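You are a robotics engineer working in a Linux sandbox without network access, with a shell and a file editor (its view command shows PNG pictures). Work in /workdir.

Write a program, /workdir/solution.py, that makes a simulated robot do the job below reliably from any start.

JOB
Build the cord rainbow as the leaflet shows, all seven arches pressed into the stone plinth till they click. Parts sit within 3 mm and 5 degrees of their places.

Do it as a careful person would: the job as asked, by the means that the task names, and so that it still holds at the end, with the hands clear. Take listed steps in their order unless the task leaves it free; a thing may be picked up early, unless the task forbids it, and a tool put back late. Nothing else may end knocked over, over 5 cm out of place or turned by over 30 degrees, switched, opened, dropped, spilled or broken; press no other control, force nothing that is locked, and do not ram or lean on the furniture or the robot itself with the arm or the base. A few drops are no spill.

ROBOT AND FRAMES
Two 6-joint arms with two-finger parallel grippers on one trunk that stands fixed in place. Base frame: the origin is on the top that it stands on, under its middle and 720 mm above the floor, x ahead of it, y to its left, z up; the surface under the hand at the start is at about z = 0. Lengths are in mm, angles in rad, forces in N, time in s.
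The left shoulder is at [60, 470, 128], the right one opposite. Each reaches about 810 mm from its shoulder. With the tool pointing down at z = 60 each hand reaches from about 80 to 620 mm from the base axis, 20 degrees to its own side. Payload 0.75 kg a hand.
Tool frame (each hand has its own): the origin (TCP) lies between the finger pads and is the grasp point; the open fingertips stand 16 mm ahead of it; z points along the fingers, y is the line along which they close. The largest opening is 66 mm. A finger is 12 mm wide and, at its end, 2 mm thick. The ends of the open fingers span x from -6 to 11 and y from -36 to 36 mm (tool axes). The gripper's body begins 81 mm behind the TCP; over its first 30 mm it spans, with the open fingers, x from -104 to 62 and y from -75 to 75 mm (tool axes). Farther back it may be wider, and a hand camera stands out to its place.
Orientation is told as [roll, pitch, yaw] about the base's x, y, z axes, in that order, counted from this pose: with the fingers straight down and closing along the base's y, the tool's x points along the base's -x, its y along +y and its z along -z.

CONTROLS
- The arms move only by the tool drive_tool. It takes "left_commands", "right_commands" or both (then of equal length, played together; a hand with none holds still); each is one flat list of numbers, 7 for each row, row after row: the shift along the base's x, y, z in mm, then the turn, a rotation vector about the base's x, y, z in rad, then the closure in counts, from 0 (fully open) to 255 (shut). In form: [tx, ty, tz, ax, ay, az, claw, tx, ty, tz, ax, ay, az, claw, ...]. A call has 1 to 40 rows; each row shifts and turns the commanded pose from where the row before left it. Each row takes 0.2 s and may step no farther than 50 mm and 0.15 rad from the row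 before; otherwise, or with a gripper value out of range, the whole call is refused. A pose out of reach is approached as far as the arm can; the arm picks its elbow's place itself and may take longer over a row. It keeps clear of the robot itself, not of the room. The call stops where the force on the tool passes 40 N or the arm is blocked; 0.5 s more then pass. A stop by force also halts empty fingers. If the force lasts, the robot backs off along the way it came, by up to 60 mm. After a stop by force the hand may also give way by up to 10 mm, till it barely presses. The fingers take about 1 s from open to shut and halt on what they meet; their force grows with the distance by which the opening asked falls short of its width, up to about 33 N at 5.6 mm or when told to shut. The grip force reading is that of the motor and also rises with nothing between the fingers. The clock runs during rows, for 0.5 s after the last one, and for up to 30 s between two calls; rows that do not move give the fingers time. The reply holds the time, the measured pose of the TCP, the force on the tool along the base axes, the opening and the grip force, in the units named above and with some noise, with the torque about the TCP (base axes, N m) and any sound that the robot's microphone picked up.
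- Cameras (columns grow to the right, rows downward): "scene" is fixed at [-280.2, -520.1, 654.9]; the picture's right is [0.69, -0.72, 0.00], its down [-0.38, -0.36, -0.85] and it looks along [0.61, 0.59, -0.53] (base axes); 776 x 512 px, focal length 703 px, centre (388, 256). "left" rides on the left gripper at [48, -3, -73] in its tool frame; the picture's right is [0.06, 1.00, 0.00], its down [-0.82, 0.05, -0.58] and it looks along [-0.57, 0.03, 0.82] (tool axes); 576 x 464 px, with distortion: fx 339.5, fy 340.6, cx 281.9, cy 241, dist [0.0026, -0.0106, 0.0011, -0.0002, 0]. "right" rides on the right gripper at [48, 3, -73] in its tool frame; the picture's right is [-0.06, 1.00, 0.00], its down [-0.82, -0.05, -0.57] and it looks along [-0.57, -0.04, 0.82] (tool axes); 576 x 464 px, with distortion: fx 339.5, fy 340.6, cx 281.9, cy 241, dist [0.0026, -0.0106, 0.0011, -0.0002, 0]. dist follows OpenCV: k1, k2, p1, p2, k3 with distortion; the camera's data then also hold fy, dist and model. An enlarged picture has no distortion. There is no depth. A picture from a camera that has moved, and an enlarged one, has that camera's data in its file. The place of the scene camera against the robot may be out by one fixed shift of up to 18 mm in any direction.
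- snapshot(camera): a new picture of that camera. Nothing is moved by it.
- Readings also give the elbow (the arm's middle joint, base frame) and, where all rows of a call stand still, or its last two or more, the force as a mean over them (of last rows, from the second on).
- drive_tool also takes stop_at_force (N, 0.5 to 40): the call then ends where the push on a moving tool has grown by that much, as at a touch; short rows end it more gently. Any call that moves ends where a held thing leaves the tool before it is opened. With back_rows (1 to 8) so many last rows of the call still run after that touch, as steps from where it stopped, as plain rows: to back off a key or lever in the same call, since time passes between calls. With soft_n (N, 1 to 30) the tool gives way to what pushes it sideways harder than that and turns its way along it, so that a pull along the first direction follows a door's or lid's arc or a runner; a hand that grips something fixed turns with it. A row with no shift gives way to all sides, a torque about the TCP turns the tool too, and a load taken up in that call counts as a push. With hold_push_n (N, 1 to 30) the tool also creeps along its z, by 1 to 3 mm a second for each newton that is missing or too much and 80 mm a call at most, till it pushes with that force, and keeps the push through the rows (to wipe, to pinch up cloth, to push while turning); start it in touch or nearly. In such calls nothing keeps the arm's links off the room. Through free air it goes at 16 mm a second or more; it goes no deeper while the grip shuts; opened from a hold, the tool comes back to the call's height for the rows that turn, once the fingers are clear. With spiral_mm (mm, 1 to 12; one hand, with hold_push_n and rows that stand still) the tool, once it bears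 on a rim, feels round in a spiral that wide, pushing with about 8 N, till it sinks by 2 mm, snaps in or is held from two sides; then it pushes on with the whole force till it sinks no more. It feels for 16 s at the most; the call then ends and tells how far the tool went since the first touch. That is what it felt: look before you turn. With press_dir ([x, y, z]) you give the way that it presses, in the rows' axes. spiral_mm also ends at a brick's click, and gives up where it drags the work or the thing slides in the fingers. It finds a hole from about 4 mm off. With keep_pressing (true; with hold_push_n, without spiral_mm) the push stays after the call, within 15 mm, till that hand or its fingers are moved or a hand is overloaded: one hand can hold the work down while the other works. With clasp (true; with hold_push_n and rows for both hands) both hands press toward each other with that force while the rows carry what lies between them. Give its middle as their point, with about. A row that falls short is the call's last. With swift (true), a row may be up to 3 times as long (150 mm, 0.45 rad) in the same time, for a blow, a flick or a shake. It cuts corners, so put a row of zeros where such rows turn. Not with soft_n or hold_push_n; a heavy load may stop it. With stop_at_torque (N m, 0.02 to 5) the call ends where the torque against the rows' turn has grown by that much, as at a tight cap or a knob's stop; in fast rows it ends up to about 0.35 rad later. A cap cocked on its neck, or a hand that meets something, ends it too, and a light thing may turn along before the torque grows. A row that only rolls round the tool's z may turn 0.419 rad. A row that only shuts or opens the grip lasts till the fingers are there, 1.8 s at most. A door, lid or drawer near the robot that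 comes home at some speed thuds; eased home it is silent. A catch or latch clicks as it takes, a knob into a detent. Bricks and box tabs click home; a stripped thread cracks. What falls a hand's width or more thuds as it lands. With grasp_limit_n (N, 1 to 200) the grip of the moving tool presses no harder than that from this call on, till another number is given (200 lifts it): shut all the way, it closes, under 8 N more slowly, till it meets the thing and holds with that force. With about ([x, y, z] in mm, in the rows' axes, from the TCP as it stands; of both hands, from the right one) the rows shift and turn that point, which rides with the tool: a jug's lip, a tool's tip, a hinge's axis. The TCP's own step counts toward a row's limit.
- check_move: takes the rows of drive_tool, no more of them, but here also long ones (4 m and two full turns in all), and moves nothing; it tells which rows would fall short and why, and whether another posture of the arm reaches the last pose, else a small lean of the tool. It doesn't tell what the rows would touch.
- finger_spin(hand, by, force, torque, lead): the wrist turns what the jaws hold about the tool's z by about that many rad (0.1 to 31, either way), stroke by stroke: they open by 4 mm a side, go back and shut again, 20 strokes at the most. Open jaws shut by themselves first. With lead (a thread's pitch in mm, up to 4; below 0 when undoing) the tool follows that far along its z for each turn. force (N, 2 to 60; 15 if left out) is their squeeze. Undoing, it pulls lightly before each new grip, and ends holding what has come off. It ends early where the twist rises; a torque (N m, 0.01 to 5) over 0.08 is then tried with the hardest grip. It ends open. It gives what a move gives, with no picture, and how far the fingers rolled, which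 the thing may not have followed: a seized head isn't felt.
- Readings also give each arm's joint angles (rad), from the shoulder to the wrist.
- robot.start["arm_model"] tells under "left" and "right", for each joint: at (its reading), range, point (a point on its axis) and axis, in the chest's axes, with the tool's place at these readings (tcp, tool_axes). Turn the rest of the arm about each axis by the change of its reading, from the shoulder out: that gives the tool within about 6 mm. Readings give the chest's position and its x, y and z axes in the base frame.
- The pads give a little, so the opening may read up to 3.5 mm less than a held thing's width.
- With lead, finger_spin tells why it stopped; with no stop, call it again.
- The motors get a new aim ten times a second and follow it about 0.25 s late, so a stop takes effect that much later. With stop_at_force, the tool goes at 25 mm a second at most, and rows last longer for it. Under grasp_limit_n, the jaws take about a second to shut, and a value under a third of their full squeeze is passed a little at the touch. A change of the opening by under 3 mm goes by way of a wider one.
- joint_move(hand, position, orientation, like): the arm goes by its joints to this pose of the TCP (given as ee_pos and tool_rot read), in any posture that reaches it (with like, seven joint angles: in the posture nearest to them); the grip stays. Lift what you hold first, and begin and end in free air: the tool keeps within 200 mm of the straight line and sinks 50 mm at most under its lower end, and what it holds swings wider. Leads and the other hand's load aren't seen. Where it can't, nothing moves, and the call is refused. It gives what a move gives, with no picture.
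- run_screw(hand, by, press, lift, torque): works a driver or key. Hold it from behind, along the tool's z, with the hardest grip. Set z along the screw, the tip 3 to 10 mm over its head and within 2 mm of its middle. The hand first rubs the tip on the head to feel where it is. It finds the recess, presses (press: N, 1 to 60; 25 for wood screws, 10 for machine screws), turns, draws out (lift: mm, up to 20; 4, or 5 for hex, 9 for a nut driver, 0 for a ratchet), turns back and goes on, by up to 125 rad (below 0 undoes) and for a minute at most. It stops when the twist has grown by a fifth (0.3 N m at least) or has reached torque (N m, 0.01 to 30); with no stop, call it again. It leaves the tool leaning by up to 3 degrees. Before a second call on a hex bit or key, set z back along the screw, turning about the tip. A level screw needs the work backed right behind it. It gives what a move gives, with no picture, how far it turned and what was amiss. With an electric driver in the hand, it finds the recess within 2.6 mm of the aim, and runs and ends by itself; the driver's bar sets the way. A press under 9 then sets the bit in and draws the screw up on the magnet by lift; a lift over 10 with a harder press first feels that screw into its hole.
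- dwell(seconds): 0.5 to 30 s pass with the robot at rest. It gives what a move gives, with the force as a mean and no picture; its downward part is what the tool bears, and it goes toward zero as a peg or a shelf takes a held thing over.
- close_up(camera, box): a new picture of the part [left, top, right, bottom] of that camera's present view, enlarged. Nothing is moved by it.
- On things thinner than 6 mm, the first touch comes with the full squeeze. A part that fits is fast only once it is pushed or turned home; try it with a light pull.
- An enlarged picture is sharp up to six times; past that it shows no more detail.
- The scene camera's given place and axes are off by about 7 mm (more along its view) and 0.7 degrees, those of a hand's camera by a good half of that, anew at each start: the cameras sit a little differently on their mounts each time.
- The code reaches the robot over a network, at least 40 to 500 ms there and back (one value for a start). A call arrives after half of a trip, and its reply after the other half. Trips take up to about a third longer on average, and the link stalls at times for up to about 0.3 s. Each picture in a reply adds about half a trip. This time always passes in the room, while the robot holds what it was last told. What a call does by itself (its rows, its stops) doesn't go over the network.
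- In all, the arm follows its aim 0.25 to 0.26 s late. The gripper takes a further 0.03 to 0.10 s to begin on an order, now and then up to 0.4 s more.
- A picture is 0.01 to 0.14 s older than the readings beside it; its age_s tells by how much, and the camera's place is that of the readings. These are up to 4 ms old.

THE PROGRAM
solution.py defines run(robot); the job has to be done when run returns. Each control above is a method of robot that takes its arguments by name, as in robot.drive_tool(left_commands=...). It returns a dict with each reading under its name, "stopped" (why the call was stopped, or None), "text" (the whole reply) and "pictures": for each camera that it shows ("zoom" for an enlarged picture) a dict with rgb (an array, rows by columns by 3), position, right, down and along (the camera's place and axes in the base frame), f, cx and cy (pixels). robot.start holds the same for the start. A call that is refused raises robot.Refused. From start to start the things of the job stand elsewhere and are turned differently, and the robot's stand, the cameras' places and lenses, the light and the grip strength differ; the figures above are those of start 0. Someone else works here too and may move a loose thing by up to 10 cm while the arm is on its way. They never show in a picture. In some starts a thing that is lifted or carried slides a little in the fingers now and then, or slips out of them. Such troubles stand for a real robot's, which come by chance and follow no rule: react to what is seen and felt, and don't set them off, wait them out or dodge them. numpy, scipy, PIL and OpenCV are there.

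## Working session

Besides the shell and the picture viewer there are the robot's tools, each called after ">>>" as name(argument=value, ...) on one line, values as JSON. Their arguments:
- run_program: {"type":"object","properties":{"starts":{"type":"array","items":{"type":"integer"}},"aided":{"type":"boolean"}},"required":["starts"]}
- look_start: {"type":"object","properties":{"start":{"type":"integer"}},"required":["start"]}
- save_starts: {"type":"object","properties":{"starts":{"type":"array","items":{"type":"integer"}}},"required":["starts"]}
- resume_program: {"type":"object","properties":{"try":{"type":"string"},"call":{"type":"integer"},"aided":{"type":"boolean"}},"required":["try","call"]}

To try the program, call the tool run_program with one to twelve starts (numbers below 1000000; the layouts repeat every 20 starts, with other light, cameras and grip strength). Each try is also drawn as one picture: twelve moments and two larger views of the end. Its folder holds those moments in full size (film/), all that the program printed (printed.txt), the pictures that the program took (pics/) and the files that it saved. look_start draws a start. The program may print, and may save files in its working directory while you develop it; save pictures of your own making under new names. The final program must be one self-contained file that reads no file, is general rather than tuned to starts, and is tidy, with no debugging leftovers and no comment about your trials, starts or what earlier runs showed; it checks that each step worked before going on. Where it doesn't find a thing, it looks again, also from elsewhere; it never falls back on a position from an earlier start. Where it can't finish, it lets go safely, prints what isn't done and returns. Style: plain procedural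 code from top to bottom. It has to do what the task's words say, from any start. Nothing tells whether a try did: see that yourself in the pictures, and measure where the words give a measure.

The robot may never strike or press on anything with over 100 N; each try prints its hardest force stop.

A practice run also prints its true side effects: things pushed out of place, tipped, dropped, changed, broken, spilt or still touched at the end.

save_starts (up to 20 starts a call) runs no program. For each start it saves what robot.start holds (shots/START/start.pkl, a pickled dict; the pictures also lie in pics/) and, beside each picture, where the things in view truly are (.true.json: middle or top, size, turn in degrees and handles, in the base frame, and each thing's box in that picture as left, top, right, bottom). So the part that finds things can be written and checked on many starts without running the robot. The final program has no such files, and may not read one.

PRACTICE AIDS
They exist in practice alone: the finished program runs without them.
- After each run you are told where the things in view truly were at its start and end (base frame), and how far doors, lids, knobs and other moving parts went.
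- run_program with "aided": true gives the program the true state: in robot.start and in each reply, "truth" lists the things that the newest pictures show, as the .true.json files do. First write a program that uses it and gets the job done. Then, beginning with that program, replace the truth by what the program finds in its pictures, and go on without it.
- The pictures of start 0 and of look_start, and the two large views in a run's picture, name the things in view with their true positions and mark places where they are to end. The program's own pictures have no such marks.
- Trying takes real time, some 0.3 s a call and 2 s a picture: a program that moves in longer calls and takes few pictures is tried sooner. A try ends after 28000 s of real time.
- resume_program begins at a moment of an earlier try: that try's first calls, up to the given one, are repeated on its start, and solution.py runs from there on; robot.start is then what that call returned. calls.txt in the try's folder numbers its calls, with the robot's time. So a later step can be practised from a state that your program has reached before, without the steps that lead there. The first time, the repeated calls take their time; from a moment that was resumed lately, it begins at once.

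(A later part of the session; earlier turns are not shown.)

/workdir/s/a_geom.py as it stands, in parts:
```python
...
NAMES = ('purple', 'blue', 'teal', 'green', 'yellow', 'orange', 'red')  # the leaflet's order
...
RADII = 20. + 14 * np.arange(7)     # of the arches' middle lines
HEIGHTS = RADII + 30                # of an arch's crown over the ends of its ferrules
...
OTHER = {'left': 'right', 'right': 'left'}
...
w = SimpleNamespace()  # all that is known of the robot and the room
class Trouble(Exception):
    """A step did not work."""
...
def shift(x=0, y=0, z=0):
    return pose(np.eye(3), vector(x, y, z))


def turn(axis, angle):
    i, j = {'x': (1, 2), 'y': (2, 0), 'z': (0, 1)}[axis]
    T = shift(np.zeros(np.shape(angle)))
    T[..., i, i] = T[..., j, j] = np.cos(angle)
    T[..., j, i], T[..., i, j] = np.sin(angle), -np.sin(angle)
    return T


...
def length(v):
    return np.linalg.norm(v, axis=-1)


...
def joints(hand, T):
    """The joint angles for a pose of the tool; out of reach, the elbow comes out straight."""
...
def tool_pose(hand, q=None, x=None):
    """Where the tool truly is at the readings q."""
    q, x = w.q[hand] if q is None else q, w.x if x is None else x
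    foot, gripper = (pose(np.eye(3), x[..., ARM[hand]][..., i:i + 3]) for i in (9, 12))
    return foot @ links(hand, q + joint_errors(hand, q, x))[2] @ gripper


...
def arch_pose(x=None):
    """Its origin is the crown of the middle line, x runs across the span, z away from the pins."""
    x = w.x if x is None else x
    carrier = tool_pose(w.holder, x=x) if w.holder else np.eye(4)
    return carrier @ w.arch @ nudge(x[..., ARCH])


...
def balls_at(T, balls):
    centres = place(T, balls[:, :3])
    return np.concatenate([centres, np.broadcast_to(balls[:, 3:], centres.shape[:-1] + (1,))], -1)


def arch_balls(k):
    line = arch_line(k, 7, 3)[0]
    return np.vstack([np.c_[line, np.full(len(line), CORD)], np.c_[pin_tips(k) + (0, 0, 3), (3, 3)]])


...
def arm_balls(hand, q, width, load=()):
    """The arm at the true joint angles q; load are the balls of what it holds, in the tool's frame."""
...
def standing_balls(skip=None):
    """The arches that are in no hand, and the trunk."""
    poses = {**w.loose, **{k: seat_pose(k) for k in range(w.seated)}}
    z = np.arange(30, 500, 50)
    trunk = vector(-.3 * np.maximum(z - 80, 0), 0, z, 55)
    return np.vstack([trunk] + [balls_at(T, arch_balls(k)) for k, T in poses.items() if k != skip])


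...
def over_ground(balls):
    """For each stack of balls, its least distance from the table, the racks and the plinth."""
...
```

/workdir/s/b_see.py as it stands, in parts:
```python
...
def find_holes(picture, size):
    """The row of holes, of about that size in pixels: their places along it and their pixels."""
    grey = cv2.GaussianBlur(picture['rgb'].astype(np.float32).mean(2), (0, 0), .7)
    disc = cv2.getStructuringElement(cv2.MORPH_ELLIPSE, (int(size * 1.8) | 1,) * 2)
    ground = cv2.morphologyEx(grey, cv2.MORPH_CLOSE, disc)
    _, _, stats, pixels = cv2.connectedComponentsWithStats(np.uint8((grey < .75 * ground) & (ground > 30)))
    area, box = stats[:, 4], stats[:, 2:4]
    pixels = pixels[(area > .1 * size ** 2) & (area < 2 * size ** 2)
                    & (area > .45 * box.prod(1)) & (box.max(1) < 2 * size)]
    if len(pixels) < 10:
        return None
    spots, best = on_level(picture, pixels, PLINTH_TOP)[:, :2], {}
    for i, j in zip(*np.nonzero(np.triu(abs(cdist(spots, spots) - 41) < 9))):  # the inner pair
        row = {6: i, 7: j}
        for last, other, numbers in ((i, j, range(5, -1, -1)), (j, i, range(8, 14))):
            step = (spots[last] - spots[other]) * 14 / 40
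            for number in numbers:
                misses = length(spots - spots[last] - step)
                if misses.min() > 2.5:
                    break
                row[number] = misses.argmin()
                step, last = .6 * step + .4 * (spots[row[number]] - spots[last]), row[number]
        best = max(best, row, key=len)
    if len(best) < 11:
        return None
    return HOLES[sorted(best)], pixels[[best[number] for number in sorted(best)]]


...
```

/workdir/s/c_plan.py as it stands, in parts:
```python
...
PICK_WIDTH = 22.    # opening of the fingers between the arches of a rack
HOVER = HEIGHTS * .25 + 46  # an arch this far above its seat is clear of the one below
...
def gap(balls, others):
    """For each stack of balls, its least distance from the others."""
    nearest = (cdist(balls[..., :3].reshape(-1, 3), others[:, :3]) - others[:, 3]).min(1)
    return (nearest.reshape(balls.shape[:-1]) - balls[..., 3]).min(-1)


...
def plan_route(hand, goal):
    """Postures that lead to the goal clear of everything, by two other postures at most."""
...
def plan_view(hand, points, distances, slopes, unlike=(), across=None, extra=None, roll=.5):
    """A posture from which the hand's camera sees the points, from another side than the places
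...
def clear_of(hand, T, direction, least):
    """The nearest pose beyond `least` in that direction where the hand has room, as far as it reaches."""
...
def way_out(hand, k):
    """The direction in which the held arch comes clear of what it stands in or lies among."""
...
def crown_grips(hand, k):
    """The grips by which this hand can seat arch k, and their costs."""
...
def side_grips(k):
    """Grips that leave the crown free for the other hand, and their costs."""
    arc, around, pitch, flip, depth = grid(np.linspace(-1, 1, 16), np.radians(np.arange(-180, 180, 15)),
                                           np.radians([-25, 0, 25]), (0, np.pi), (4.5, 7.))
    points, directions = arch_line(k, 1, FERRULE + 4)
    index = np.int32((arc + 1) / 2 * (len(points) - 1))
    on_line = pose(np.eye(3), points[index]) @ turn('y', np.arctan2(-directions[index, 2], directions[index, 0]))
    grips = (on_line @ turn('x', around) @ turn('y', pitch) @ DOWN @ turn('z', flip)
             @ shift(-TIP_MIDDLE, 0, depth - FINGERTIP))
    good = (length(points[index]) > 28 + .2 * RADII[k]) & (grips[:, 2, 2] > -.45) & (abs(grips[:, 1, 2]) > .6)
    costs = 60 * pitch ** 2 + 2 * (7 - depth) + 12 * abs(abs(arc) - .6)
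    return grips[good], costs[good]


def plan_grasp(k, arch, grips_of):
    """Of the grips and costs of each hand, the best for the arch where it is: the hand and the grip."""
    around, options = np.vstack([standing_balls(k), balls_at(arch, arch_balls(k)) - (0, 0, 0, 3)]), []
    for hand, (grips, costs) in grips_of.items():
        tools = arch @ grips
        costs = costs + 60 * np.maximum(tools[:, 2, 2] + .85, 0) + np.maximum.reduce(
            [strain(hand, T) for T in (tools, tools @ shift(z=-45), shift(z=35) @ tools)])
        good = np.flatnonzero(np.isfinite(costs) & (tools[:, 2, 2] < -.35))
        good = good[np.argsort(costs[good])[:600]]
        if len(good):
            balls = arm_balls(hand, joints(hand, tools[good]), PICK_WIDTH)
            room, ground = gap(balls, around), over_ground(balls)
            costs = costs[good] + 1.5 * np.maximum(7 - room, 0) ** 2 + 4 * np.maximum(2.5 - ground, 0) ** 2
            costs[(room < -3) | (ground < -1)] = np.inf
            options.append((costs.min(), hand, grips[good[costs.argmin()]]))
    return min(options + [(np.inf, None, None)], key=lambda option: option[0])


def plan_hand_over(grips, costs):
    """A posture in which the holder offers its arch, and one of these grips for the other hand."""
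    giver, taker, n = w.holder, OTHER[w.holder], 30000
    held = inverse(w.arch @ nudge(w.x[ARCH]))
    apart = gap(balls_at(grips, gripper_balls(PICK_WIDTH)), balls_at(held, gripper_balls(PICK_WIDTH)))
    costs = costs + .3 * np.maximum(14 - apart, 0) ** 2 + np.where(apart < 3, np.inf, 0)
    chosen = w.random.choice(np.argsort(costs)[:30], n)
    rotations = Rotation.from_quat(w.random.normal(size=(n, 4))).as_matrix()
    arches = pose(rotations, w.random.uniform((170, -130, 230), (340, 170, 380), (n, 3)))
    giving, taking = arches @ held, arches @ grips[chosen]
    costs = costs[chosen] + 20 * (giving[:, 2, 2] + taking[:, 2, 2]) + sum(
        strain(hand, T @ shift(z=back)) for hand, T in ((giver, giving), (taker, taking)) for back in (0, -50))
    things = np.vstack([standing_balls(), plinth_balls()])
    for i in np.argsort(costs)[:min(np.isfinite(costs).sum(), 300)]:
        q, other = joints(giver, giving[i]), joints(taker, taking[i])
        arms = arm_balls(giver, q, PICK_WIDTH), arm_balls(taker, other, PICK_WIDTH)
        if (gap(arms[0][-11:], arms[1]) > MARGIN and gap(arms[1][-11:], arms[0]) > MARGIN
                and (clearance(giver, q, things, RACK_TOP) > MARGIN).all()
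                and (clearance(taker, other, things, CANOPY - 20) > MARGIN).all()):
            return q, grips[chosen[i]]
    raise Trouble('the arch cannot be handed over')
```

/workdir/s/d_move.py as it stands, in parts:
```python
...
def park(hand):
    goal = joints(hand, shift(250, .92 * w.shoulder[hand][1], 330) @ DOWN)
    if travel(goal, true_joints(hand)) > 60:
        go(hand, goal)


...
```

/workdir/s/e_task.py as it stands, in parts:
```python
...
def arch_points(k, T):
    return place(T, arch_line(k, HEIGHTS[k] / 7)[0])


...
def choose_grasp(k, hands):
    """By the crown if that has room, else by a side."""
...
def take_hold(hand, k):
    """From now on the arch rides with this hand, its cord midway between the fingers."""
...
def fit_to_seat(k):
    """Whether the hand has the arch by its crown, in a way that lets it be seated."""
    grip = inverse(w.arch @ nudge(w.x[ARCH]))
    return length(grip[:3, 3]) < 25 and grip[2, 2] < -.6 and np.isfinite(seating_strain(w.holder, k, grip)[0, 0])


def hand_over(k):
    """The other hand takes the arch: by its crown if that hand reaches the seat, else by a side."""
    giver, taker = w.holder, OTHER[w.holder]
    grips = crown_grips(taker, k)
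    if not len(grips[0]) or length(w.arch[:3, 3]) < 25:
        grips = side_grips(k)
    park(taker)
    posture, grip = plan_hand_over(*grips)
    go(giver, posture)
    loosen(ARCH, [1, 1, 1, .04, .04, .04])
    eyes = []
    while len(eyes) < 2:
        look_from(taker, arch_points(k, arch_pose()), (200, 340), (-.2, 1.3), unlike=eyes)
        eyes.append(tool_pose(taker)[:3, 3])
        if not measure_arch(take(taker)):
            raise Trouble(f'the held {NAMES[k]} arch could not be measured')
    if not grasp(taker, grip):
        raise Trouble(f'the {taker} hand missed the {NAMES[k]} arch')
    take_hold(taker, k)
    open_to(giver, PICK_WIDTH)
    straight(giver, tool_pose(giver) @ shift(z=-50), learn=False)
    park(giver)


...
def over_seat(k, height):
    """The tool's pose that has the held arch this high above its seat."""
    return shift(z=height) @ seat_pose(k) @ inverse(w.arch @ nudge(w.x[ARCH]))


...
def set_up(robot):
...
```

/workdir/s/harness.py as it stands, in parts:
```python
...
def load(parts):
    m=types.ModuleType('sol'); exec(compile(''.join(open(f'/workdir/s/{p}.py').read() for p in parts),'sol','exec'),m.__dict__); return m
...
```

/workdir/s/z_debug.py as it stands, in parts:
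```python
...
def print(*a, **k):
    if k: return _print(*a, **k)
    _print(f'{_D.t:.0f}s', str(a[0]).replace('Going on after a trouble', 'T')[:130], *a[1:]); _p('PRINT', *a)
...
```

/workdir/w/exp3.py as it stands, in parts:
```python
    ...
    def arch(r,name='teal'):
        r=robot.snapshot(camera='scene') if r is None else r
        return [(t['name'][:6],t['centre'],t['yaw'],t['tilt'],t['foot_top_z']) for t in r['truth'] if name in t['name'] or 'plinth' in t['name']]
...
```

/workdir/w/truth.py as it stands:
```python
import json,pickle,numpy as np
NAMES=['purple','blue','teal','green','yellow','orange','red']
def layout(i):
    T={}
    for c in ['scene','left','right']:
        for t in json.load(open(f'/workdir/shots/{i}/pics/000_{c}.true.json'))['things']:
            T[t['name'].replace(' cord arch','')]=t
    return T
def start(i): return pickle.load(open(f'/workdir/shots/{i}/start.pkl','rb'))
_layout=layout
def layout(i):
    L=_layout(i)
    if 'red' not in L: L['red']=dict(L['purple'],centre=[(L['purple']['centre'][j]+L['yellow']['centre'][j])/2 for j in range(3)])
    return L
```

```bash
                if old is not None and abs(old - now).max() > 1.5 and not (mine and (w.holder or w.seated > w.k)) and 'leaflet' not in key: _p('TRUTH CHANGE', key, old, '->', now)
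                if old is None or abs(old - now).max() > 1.5 or mine: _D.truth[key] = now
            return r
        return g
def _overlay(pic, name):
    marks, x, sur = w.last_fit; im = np.ascontiguousarray(pic['rgb'][..., ::-1]).astype(np.uint8)
    for k in marks:
        T = nudge(x[SHAKE]) @ inverse(camera_pose(pic, x)) @ k.part.pose(x)
        for p in project(pic, place(T, k.part.points)): cv2.circle(im, (int(p[0] + .5), int(p[1] + .5)), 1, (0, 0, 0), -1)
        for p, d in zip(project(pic, place(T, k.points)), misses(pic, k, x[None])[0]):
            cv2.circle(im, (int(p[0] + .5), int(p[1] + .5)), 1, (255, 255, 255) if abs(d) < .2 + 2 * k.part.noise + .7 * k.pixel else (255, 0, 255), -1)
    cv2.imwrite(name, im)
def _state():
    return pickle.dumps({k: v for k, v in vars(w).items() if k not in ('robot', 'last_fit', 'lens')})
def _slim(p): return {k: v for k, v in p.items() if k != 'maps'}
_track = track
def track(picture, names, holes=None):
    st = _state(); before = w.x.copy()
    tips0 = place(inverse(plinth_pose()) @ arch_pose(), pin_tips(w.k))
    bad = _track(picture, names, holes)
    marks, x, sur = w.last_fit
    s = ' '.join(f"{k.part.name}:{k.close}/{len(k.points)}/{k.free}" for k in marks) + f' sur{sur:.0f}'
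    if 'arch' in names:
        tips = place(inverse(plinth_pose()) @ arch_pose(), pin_tips(w.k))
        s += f' dtips {(tips - tips0).ravel()}'
        if w.holder: s += f' held {(w.arch @ nudge(w.x[ARCH]))[:3, 3]} {np.degrees(w.x[ARCH][3:])}'
    _p('track', picture['camera'][0], 'holes' if holes else '', 'BAD ' + str(bad) if bad else 'ok', s)
    if bad and _D.saved < 14:
        _D.saved += 1; _overlay(picture, f'bad_{_D.n}_{_D.saved}.png')
        pickle.dump((st, _slim(picture), names, holes), open(f'bad_{_D.n}_{_D.saved}.pkl', 'wb'))
    return bad
_search = search_anyhow
def search_anyhow(pictures, k):
    pickle.dump((_state(), [_slim(p) for p in pictures], k, _D.truth.get(NAMES[k] + ' cord arch')), open(f'lying_{_D.n}.pkl', 'wb'))
    T, sh = _search(pictures, k)
    _p('search_anyhow', np.round(sh * 100), None if T is None else f'{place(T, vector([0], 0, -(HEIGHTS[k] + PIN - CORD) / 2))[0]} tilt {np.degrees(np.arccos(T[2, 2])):.0f}', 'truth', _D.truth.get(NAMES[k] + ' cord arch'))
    return T, sh
_follow = follow
def follow(hand, path, *a, **k):
    q0, aim0 = w.q[hand].copy(), w.aim[hand].copy()
    _follow(hand, path, *a, **k)
    _D.lag.append((hand, q0, aim0, np.array(path), w.aim[hand].copy(), w.q[hand].copy(), a, k, w.holder == hand, w.k, _D.last[hand + '_ft_force'], _D.last[hand + '_wrist_torque'], _D.n))
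_straight = straight
def straight(hand, T, speed=8., learn=True):
    d0 = difference(tool_pose(hand), T)
    _straight(hand, T, speed, learn)
    d = difference(T, tool_pose(hand))
    s = ''
    if w.holder == hand:
        tips = place(inverse(plinth_pose()) @ arch_pose(), pin_tips(w.k)); tips = tips[np.argsort(tips[:, 0])]
        if abs(tips[:, 1]).max() < 20: s = f'pins {(tips - pin_tips(w.k) * [1, 1, 0]).ravel()}'
    _p('straight', hand[0], f'{length(d0[:3]):.1f} err', d[:3], f'{np.degrees(length(d[3:])):.1f}deg', s, 'F', _D.last[hand + '_ft_force'], 'w', w.width[hand])
_go = go
def go(hand, goal):
    if 'drop' in _MODE and w.holder == hand and _D.drops < 2 and w.k in _D.drop_at:
        _D.drop_at.remove(w.k); _D.drops += 1
        q = true_joints(hand); route = plan_route(hand, goal); share = _D.rng.uniform(0, 1.0)
        _go(hand, q + share * (route[0] - q) if len(route) == 1 else route[0])
        _p('FORCED DROP', w.k, arch_pose()[:3, 3]); w.claw[hand] = 100; drive(hand, [], 5)
    _go(hand, goal); T = tool_pose(hand); d = difference(links(hand, goal)[2], T)
    _p('go', hand[0], T[:3, 3], 'err', d[:3], f'{np.degrees(length(d[3:])):.1f}deg', 'w', w.width[hand])
_open_to = open_to
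def open_to(hand, width):
    T = tool_pose(hand); c = w.claw[hand]; _open_to(hand, width)
    if c != w.claw[hand]: _p('open', hand[0], width, '->', w.width[hand], _D.last[hand + '_gripper_force'], 'shifted', (inverse(T) @ tool_pose(hand))[:3, 3])
def _wrap(name, show=lambda r, *a: ''):
    f = globals()[name]
    def g(*a, **k):
        _p('>', name, *[x for x in a if isinstance(x, (str, int))])
        r = f(*a, **k); s = show(r, *a)
        if s: _p('<', name, s)
        return r
    globals()[name] = g
_K = np.r_[[1000] * 9, [1] * 9, [1000] * 3]
_wrap('calibrate', lambda r, h: f'{w.x[ARM[h]] * _K} plinth {plinth_pose()[:3, 3]} balance {w.balance[h] * 100}')
_wrap('plan_grasp', lambda r, *a: f'{r[0]:.1f} {r[1]} ' + ('' if r[2] is None else f'at {r[2][:3, 3]} z {r[2][:3, 2] * 100}'))
_wrap('plan_hand_over', lambda r, *a: f'{r[0]} at {r[1][:3, 3]} z {r[1][:3, 2] * 100}')
_wrap('spot_arches', lambda r, *a: f'missing {r} ' + str({k: np.round(T[:2, 3]).astype(int).tolist() for k, T in w.loose.items()}))
for _n in ('spot_plinth', 'lower_pins', 'check_held', 'height_over_seat', 'grasp', 'way_out'): _wrap(_n, lambda r, *a: str(r))
for _n in ('build', 'pick', 'insert', 'press', 'press_home', 'find_plinth', 'find_arches', 'let_go', 'hand_over', 'search_table', 'put_back'): _wrap(_n)
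_run = run
def run(robot):
    _D.log = open('log.txt', 'w'); t = _time.process_time()
    _D.rng = np.random.default_rng(int(robot.start['pictures']['scene']['rgb'].sum())); _D.drop_at = list(_D.rng.permutation(7)[:2])
    r = _Robot(robot); r.Refused = robot.Refused
    try: _run(r)
    except Exception: _print(traceback.format_exc()[-900:])
    _print(f'END t={_D.t:.0f} calls={_D.n} cpu={_time.process_time() - t:.0f} seated={w.seated}')
    pickle.dump(_D.lag, open('lag.pkl', 'wb'))
    _D.log.close()
E
cat > build.sh <<'E'
#!/bin/bash
cd /workdir/s; cat a_geom.py b_see.py c_plan.py d_move.py e_task.py > clean.py
if [ "$1" = clean ]; then cp clean.py ../solution.py; else (cat clean.py; sed "s/@MODE@/$1/" z_debug.py) > ../solution.py; fi
python3 -m py_compile ../solution.py && wc -l ../solution.py
E
./build.sh drop; python3 -m pyflakes clean.py 2>&1 | head
```

```text
1588 ../solution.py
python3.13: No module named pyflakes
```

```bash
cd /workdir/s; cat > tplan2.py <<'E'
from harness import *
import truth,time
m=load(['a_geom','b_see','c_plan','d_move','e_task']); w=m.w
def setup(i):
    S=truth.start(i); L=truth.layout(i); m.set_up(types.SimpleNamespace(start=S))
    p=L['stone plinth']; w.plinth=m.shift(*p['centre'][:2],34)@m.turn('z',np.radians(p['yaw']))
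    for k,n in enumerate(m.NAMES):
        w.slots[k]=m.shift(*L[n]['centre'][:2],22)@m.turn('z',np.radians(L[n]['yaw'])); w.loose[k]=w.slots[k]@m.shift(z=m.HEIGHTS[k])
    for h in m.HANDS: w.q[h]=m.joints(h,m.shift(250,.92*w.shoulder[h][1],330)@m.DOWN)
if __name__=='__main__':
  mode=sys.argv[1]; rng=np.random.default_rng(0)
  for i in map(int,sys.argv[2:]):
    setup(i); out=[]; t0=time.time()
    for k in range(7):
        w.k=w.seated=k
        if mode=='up':
            c,h,g=m.plan_grasp(k,w.loose[k],{h:m.crown_grips(h,k) for h in m.HANDS})
            out.append(f'{h and h[0]}{c:.0f}')
        else:
            for _ in range(200):
                s=rng.uniform(); c=w.slots[k][:3,3]*s+(1-s)*w.plinth[:3,3]+rng.normal(0,50,3)
                T=m.shift(c[0],c[1],6.2)@m.turn('z',rng.uniform(0,7))@m.turn('x',np.pi/2)@m.shift(z=m.HEIGHTS[k]/2)
                b=m.balls_at(T,m.arch_balls(k))
                if m.over_ground(b)>0 and b[:,0].max()<450 and b[:,0].min()>70: break
            else: out.append('skip'); del w.loose[k]; continue
            w.loose[k]=T; s=''
            try:
                h,g=m.choose_grasp(k,m.HANDS); s=h[0]
                q0=dict(w.q); w.q[h]=m.joints(h,T@g); w.arch=T; m.take_hold(h,k); del w.loose[k]
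                s+=f'^{m.way_out(h,k)[2]:.1f}'
                for _ in range(3):
                    if m.fit_to_seat(k): break
                    tk=m.OTHER[w.holder]; grips=m.crown_grips(tk,k)
                    if not len(grips[0]) or m.length(w.arch[:3,3])<25: grips=m.side_grips(k)
                    q,g=m.plan_hand_over(*grips); w.q[w.holder]=q; w.q[tk]=q0[tk]; w.width[w.holder]=11
                    v=m.plan_view(tk,m.arch_points(k,m.arch_pose()),(200,340),(-.2,1.3)); w.q[tk]=v; w.width[tk]=22
                    above=m.clear_of(tk,m.arch_pose()@g,-(m.arch_pose()@g)[:3,2],40); n=len(m.plan_route(tk,m.joints(tk,above)))
                    w.q[tk]=m.joints(tk,m.arch_pose()@g); gv=w.holder; m.take_hold(tk,k); s+=f'>{tk[0]}{n}'
                    w.q[gv]=m.joints(gv,m.tool_pose(gv)@m.shift(z=-50)); m.plan_route(gv,q0[gv]); w.q[gv]=q0[gv]
                    m.plan_route(tk,m.joints(tk,m.over_seat(k,m.HOVER[k])))
                s+=' ok' if m.fit_to_seat(k) else ' UNFIT'
            except m.Trouble as e: s+=f' [{e}] {T[:2,3].round()}'
            w.holder=None; out.append(s); w.width=dict.fromkeys(m.HANDS,66)
            for h in m.HANDS: w.q[h]=m.joints(h,m.shift(250,.92*w.shoulder[h][1],330)@m.DOWN)
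        w.loose.pop(k,None)
    print(i,' | '.join(out),f'{time.time()-t0:.0f}s',flush=True)
E
export OMP_NUM_THREADS=1; (python3 tplan2.py up $(seq 0 19) > p0.txt 2>&1 &  python3 tplan2.py flat $(seq 0 19) > p1.txt 2>&1; wait); cat p0.txt p1.txt
```

```text
0 l16 | r2 | l4 | r2 | l5 | r3 | l9 1s
1 l16 | r3 | l4 | r5 | l3 | r12 | l5 1s
2 l17 | r4 | l3 | r6 | l2 | r10 | l4 2s
3 l13 | r2 | l1 | r3 | l0 | r5 | l2 1s
4 l15 | r22 | l3 | r29 | l3 | l35 | l4 1s
5 l14 | r3 | l2 | r3 | l3 | r4 | l5 1s
6 l16 | r21 | l3 | r29 | l3 | r41 | l3 1s
7 l14 | r8 | l2 | r22 | l2 | r30 | l2 1s
8 l15 | r74 | l3 | r89 | l3 | l23 | l3 1s
9 l15 | r23 | l3 | r32 | l3 | l24 | l3 1s
10 l13 | l36 | l2 | l13 | l2 | l4 | l2 1s
11 l13 | l84 | l1 | l28 | l2 | l4 | l1 1s
12 l13 | l45 | l1 | l11 | l1 | l3 | l1 1s
13 l15 | r23 | l3 | r30 | l2 | l5 | l2 1s
14 l15 | r1 | l5 | r1 | l9 | r2 | l14 1s
15 l34 | r20 | l26 | r30 | l38 | r31 | l47 1s
16 l16 | l105 | l1 | l22 | l1 | l3 | l1 1s
17 l23 | r3 | l14 | r3 | l22 | r3 | l29 1s
18 l17 | r1 | l5 | r2 | l12 | r6 | l14 1s
19 l15 | r23 | l3 | r31 | l2 | r44 | l2 1s
0  [no hand can take the purple arch as it lies] [233.  69.] | r^0.8>l1 ok | skip | skip | skip | r^0.9>l1 ok | r^1.0>l1 ok 4s
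1 l^1.0>r1 ok | r^1.0>l1 ok | l^1.0>r2 ok | l^0.9>r1 ok | l^0.9>r1 ok | r^0.8>l1 ok | l^1.0>r2 ok 9s
2 r^1.0>l1 ok | r^1.0>l1 ok | l^1.0>r2 ok | r^0.8>l1 ok | l^0.9>r1 ok | l^1.0>r1 ok | skip 7s
3 l^1.0>r1 ok | r^1.0>l1 ok | l^0.9>r2 ok | r^0.8>l2 ok | l^0.8>r1 ok | r^0.9>l1 ok | l^1.0>r2 ok 9s
4  [no hand can take the purple arch as it lies] [340. 131.] | l^1.0>r1 ok | skip | skip | l^1.0>r2 ok | skip | skip 3s
5 l^1.0>r1 ok | l^1.0>r1 ok | l^0.9>r1 ok | r^0.8>l1 ok | l^1.0>r1 ok | r^0.8>l1 ok | l^0.9>r1 ok 7s
6 l^1.0>r1 ok | r^0.9>l1 ok | l^0.9>r1 ok | l^1.0>r1 ok | l^1.0>r1 ok | l^1.0>r2 ok | l^1.0>r1 ok 8s
7 l^1.0>r1 ok | r^1.0>l1 ok | l^0.8>r1 ok | r^1.0>l1 ok | l^1.0>r1 ok | r^1.0>l2 ok | skip 8s
8 l^1.0>r1 ok | l^1.0>r1 ok | l^0.9>r2 ok | l^0.9>r1 ok | l^1.0>r2 ok | skip | skip 6s
9 l^1.0>r1 ok | l^1.0>r1 ok | l^0.8>r1 ok | l^0.1>r1 ok | l^1.0>r2 ok | skip | l^1.0>r1 ok 7s
10 l^1.0>r1>l1 ok | l^1.0>r1>l1 ok | l^0.8>r1>l1 ok | l^0.8>r1 [no free way for the right hand] [296. 143.] | l^0.9>r1>l2 ok | l^0.9>r2>l2 ok | l^1.0>r2>l2 ok 15s
11 l^1.0>r1>l1 ok | l^1.0>r2>l1 ok | l^1.0>r1>l1 ok | l^1.0>r1>l1 ok | l^0.8>r1>l1 ok | l^1.0>r1>l2 ok | skip 12s
12 l^1.0>r1 ok | l^1.0>r2 ok | l^1.0>r1 ok | r^1.0>l1 ok | l^1.0>r1 ok | l^1.0>r1>l2 ok | skip 8s
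13 l^1.0>r2 ok | r^1.0>l1 ok | l^0.9>r1 ok | skip | l^1.0>r1 ok | skip | l^1.0>r2 ok 5s
14 r^1.0>l1 ok | r^1.0>l1 ok | l^0.9>r1 ok | r^1.0>l1 ok | l^0.8>r2 ok | r^0.9>l1 ok | skip 7s
15 l^0.9>r2 ok | r^1.0>l1 ok | l^1.0>r1 ok | r^1.0>l1 ok | r^0.9>l1 ok | r^1.0>l1 ok | l^1.0>r1 ok 7s
16 l^1.0>r1>l1 ok | r^1.0>l2 ok | l^0.8>r1>l2 ok | l^1.0>r1 [no free way for the right hand] [278.  57.] | skip | l^0.9>r1 [no free way for the right hand] [254. 184.] | l^1.0>r2>l1 ok 14s
17 l^1.0>r2 ok | r^1.0>l1 ok | l^1.0>r1 ok | r^0.9>l2 ok | l^1.0>r2 ok | r^0.9>l1 ok | l^0.8>r1 ok 9s
18 r^0.9>l1 ok | r^1.0>l1 ok | l^0.9>r1 ok | r^1.0>l1 ok | skip | r^0.9>l1 ok | l^0.9>r1 ok 7s
19 l^1.0>r1 ok | l^1.0>r1 ok | l^1.0>r2 ok | r^0.9>l1 ok | l^1.0>r1 ok | r^0.8>l1 ok | r^1.0>l1 ok 7s
```

```bash
cd /workdir/s; cat > tp3.py <<'E'
from tplan2 import *
rng=np.random.default_rng(1); fails=0; n=0
for i in range(20):
  for k in (0,1):
    setup(i); w.k=w.seated=k
    if k: del w.loose[0]
    for j in range(6):
        for _ in range(200):
            s=rng.uniform(); c=w.slots[k][:3,3]*s+(1-s)*w.plinth[:3,3]+rng.normal(0,40,3)
            T=m.shift(c[0],c[1],rng.choice([6.2,28.2,40.2]))@m.turn('z',rng.uniform(0,7))@m.turn('x',np.pi/2)@m.shift(z=m.HEIGHTS[k]/2)
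            b=m.balls_at(T,m.arch_balls(k))
            if 0<m.over_ground(b)<1 and b[:,0].max()<450 and b[:,0].min()>70 and m.gap(b,m.standing_balls(k))>0: break
        w.loose[k]=T; n+=1
        c,h,g=m.plan_grasp(k,T,dict.fromkeys(m.HANDS,m.side_grips(k)))
        if c>120: print(i,k,T[:3,3].round(),f'cost {c:.0f} gap to arches {m.gap(b,m.standing_balls(k)):.0f} to blocks {m.over_ground(b+(0,0,8,0)):.0f}'); fails+=c==np.inf
print(fails,n,len(m.side_grips(0)[0]))
E
python3 tp3.py
```

```text
1 0 [292. 248.  28.] cost inf gap to arches 12 to blocks 8
2 1 [ 299. -289.   28.] cost inf gap to arches 11 to blocks 8
3 0 [304. 185.  28.] cost inf gap to arches 8 to blocks 8
3 0 [299. 250.  28.] cost inf gap to arches 4 to blocks 8
4 0 [353. 181.  28.] cost 163 gap to arches 3 to blocks 8
5 0 [183. 237.  28.] cost inf gap to arches 44 to blocks 8
5 0 [114. 209.  28.] cost 125 gap to arches 19 to blocks 8
5 1 [ 191. -268.   28.] cost inf gap to arches 2 to blocks 8
7 0 [237. 254.  28.] cost inf gap to arches 10 to blocks 8
7 0 [308. 258.  28.] cost inf gap to arches 22 to blocks 8
8 0 [312. 412.  28.] cost 171 gap to arches 10 to blocks 8
9 0 [322. 393.  28.] cost inf gap to arches 38 to blocks 8
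9 0 [411. 384.  28.] cost inf gap to arches 43 to blocks 8
12 0 [273. 393.  28.] cost inf gap to arches 4 to blocks 8
13 0 [350. 319.  28.] cost inf gap to arches 29 to blocks 8
14 0 [137. 178.  28.] cost inf gap to arches 29 to blocks 8
15 0 [349. 357.  28.] cost 124 gap to arches 6 to blocks 8
15 0 [229. 265.  28.] cost inf gap to arches 22 to blocks 8
15 0 [287. 257.  28.] cost inf gap to arches 5 to blocks 8
15 1 [ 424. -167.    6.] cost inf gap to arches 28 to blocks 1
16 1 [329. -15.  28.] cost inf gap to arches 1 to blocks 8
17 0 [148. 102.  28.] cost inf gap to arches 6 to blocks 8
17 1 [ 231. -284.   28.] cost 122 gap to arches 7 to blocks 8
19 0 [283. 364.  28.] cost inf gap to arches 39 to blocks 8
19 0 [258. 301.  28.] cost 126 gap to arches 34 to blocks 8
19 240 840
```

```bash
cd /workdir/s; python3 - <<'E'
def sub(f,a,b):
    s=open(f).read(); assert s.count(a)==1,(f,a,s.count(a)); open(f,'w').write(s.replace(a,b))
f='c_plan.py'
sub(f,'''"""Grips that leave the crown free for the other hand, and their costs."""''','''"""Grips across the cord, and their costs: the best leave the crown free for the other hand."""''')
sub(f,"np.radians([-25, 0, 25])","np.radians([-40, -20, 0, 20, 40])")
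sub(f,"""    good = (length(points[index]) > 28 + .2 * RADII[k]) & (grips[:, 2, 2] > -.45) & (abs(grips[:, 1, 2]) > .6)
    costs = 60 * pitch ** 2 + 2 * (7 - depth) + 12 * abs(abs(arc) - .6)
""","""    good = abs(grips[:, 1, 2]) > .6
    in_the_way = (length(points[index]) < 28 + .2 * RADII[k]) | (grips[:, 2, 2] < -.45)
    costs = 60 * pitch ** 2 + 2 * (7 - depth) + 12 * abs(abs(arc) - .6) + 60 * in_the_way
""")
sub(f,"""        good = good[np.argsort(costs[good])[:600]]
        if len(good):
            balls = arm_balls(hand, joints(hand, tools[good]), PICK_WIDTH)
            room, ground = gap(balls, around), over_ground(balls)
            costs = costs[good] + 1.5 * np.maximum(7 - room, 0) ** 2 + 4 * np.maximum(2.5 - ground, 0) ** 2
            costs[(room < -3) | (ground < -1)] = np.inf
            options.append((costs.min(), hand, grips[good[costs.argmin()]]))
    return min(options + [(np.inf, None, None)], key=lambda option: option[0])
""","""        good = good[np.argsort(costs[good])]
        for some in np.split(good, range(100, len(good), 100)):
            if not len(some) or costs[some[0]] > best[0]:
                break
            balls = arm_balls(hand, joints(hand, tools[some]), PICK_WIDTH)
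            room, ground = gap(balls, around), over_ground(balls)
            total = costs[some] + 1.5 * np.maximum(7 - room, 0) ** 2 + 4 * np.maximum(2.5 - ground, 0) ** 2
            total[(room < -3) | (ground < -1)] = np.inf
            if total.min() < best[0]:
                best = total.min(), hand, grips[some[total.argmin()]]
    return best
""")
sub(f,"""    around, options = np.vstack([standing_balls(k), balls_at(arch, arch_balls(k)) - (0, 0, 0, 3)]), []
""","""    around = np.vstack([standing_balls(k), balls_at(arch, arch_balls(k)) - (0, 0, 0, 3)])
    best = np.inf, None, None
""")
sub(f,"""the best for the arch where it is: the hand and the grip.""","""the best for the arch where it is: cost, hand and grip.""")
sub(f,"""    giver, taker, n = w.holder, OTHER[w.holder], 30000
""","""    giver, taker, n = w.holder, OTHER[w.holder], 30000
    if not len(grips):
        return None
""")
sub(f,"""    raise Trouble('the arch cannot be handed over')
""","""    return None
""")
f='e_task.py'
sub(f,"""    grips = crown_grips(taker, k)
    if not len(grips[0]) or length(w.arch[:3, 3]) < 25:
        grips = side_grips(k)
    park(taker)
    posture, grip = plan_hand_over(*grips)
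""","""    plan = plan_hand_over(*crown_grips(taker, k)) or plan_hand_over(*side_grips(k))
    if not plan:
        raise Trouble(f'the {NAMES[k]} arch cannot be handed over')
    posture, grip = plan
    park(taker)
""")
sub('z_debug.py',"lambda r, *a: f'{r[0]} at {r[1][:3, 3]}","lambda r, *a: r and f'{r[0]} at {r[1][:3, 3]}")
sub('tplan2.py',"""grips=m.crown_grips(tk,k)
                    if not len(grips[0]) or m.length(w.arch[:3,3])<25: grips=m.side_grips(k)
                    q,g=m.plan_hand_over(*grips);""","""
                    q,g=m.plan_hand_over(*m.crown_grips(tk,k)) or m.plan_hand_over(*m.side_grips(k));""")
E
export OMP_NUM_THREADS=1; (python3 tp3.py > p0.txt 2>&1 &  python3 tplan2.py flat 0 4 10 11 16 > p1.txt 2>&1; wait); tail -12 p0.txt; cat p1.txt; ./build.sh drop
```

```text
3 0 [299. 250.  28.] cost 128 gap to arches 4 to blocks 8
5 0 [183. 237.  28.] cost 168 gap to arches 44 to blocks 8
5 1 [ 191. -268.   28.] cost 197 gap to arches 2 to blocks 8
7 0 [237. 254.  28.] cost 140 gap to arches 10 to blocks 8
8 0 [312. 412.  28.] cost 145 gap to arches 10 to blocks 8
9 0 [322. 393.  28.] cost 229 gap to arches 38 to blocks 8
15 0 [287. 257.  28.] cost 150 gap to arches 5 to blocks 8
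17 0 [148. 102.  28.] cost 167 gap to arches 6 to blocks 8
19 0 [283. 364.  28.] cost 188 gap to arches 39 to blocks 8
0 240 3968
0 l^0.9>r1>l1 ok | r^0.8>l1 ok | skip | skip | skip | r^0.9>l1 ok | r^1.0>l1 ok 6s
4 l^0.9>r1>l1 ok | r^0.8>l1 ok | l^0.8>r1 ok | skip | skip | skip | skip 6s
10 l^1.0>r1>l1 ok | l^0.8>r1>l1 ok | l^1.0>r1>l2 ok | l^0.9>r1>l2 ok | l^1.0>r1>l1 ok | l^1.0>r1>l2 ok | skip 15s
11 l^1.0>r1 [no free way for the right hand] [222. 321.] | l^1.0>r2>l2 ok | l^0.9>r1 [no free way for the right hand] [279. 301.] | l^1.0>r1>l1 ok | l^1.0>r1>l1 ok | l^1.0>r1>l2 ok | l^1.0>r1>l1 ok 21s
16 l^0.9>r1>l1 ok | l^1.0>r2>l1 ok | l^1.0>r1 [no free way for the right hand] [347. 290.] | l^0.9>r2>l1 ok | l^1.0>r1>l1 ok | skip | l^0.9>r1>l1 ok 14s
1595 ../solution.py
```

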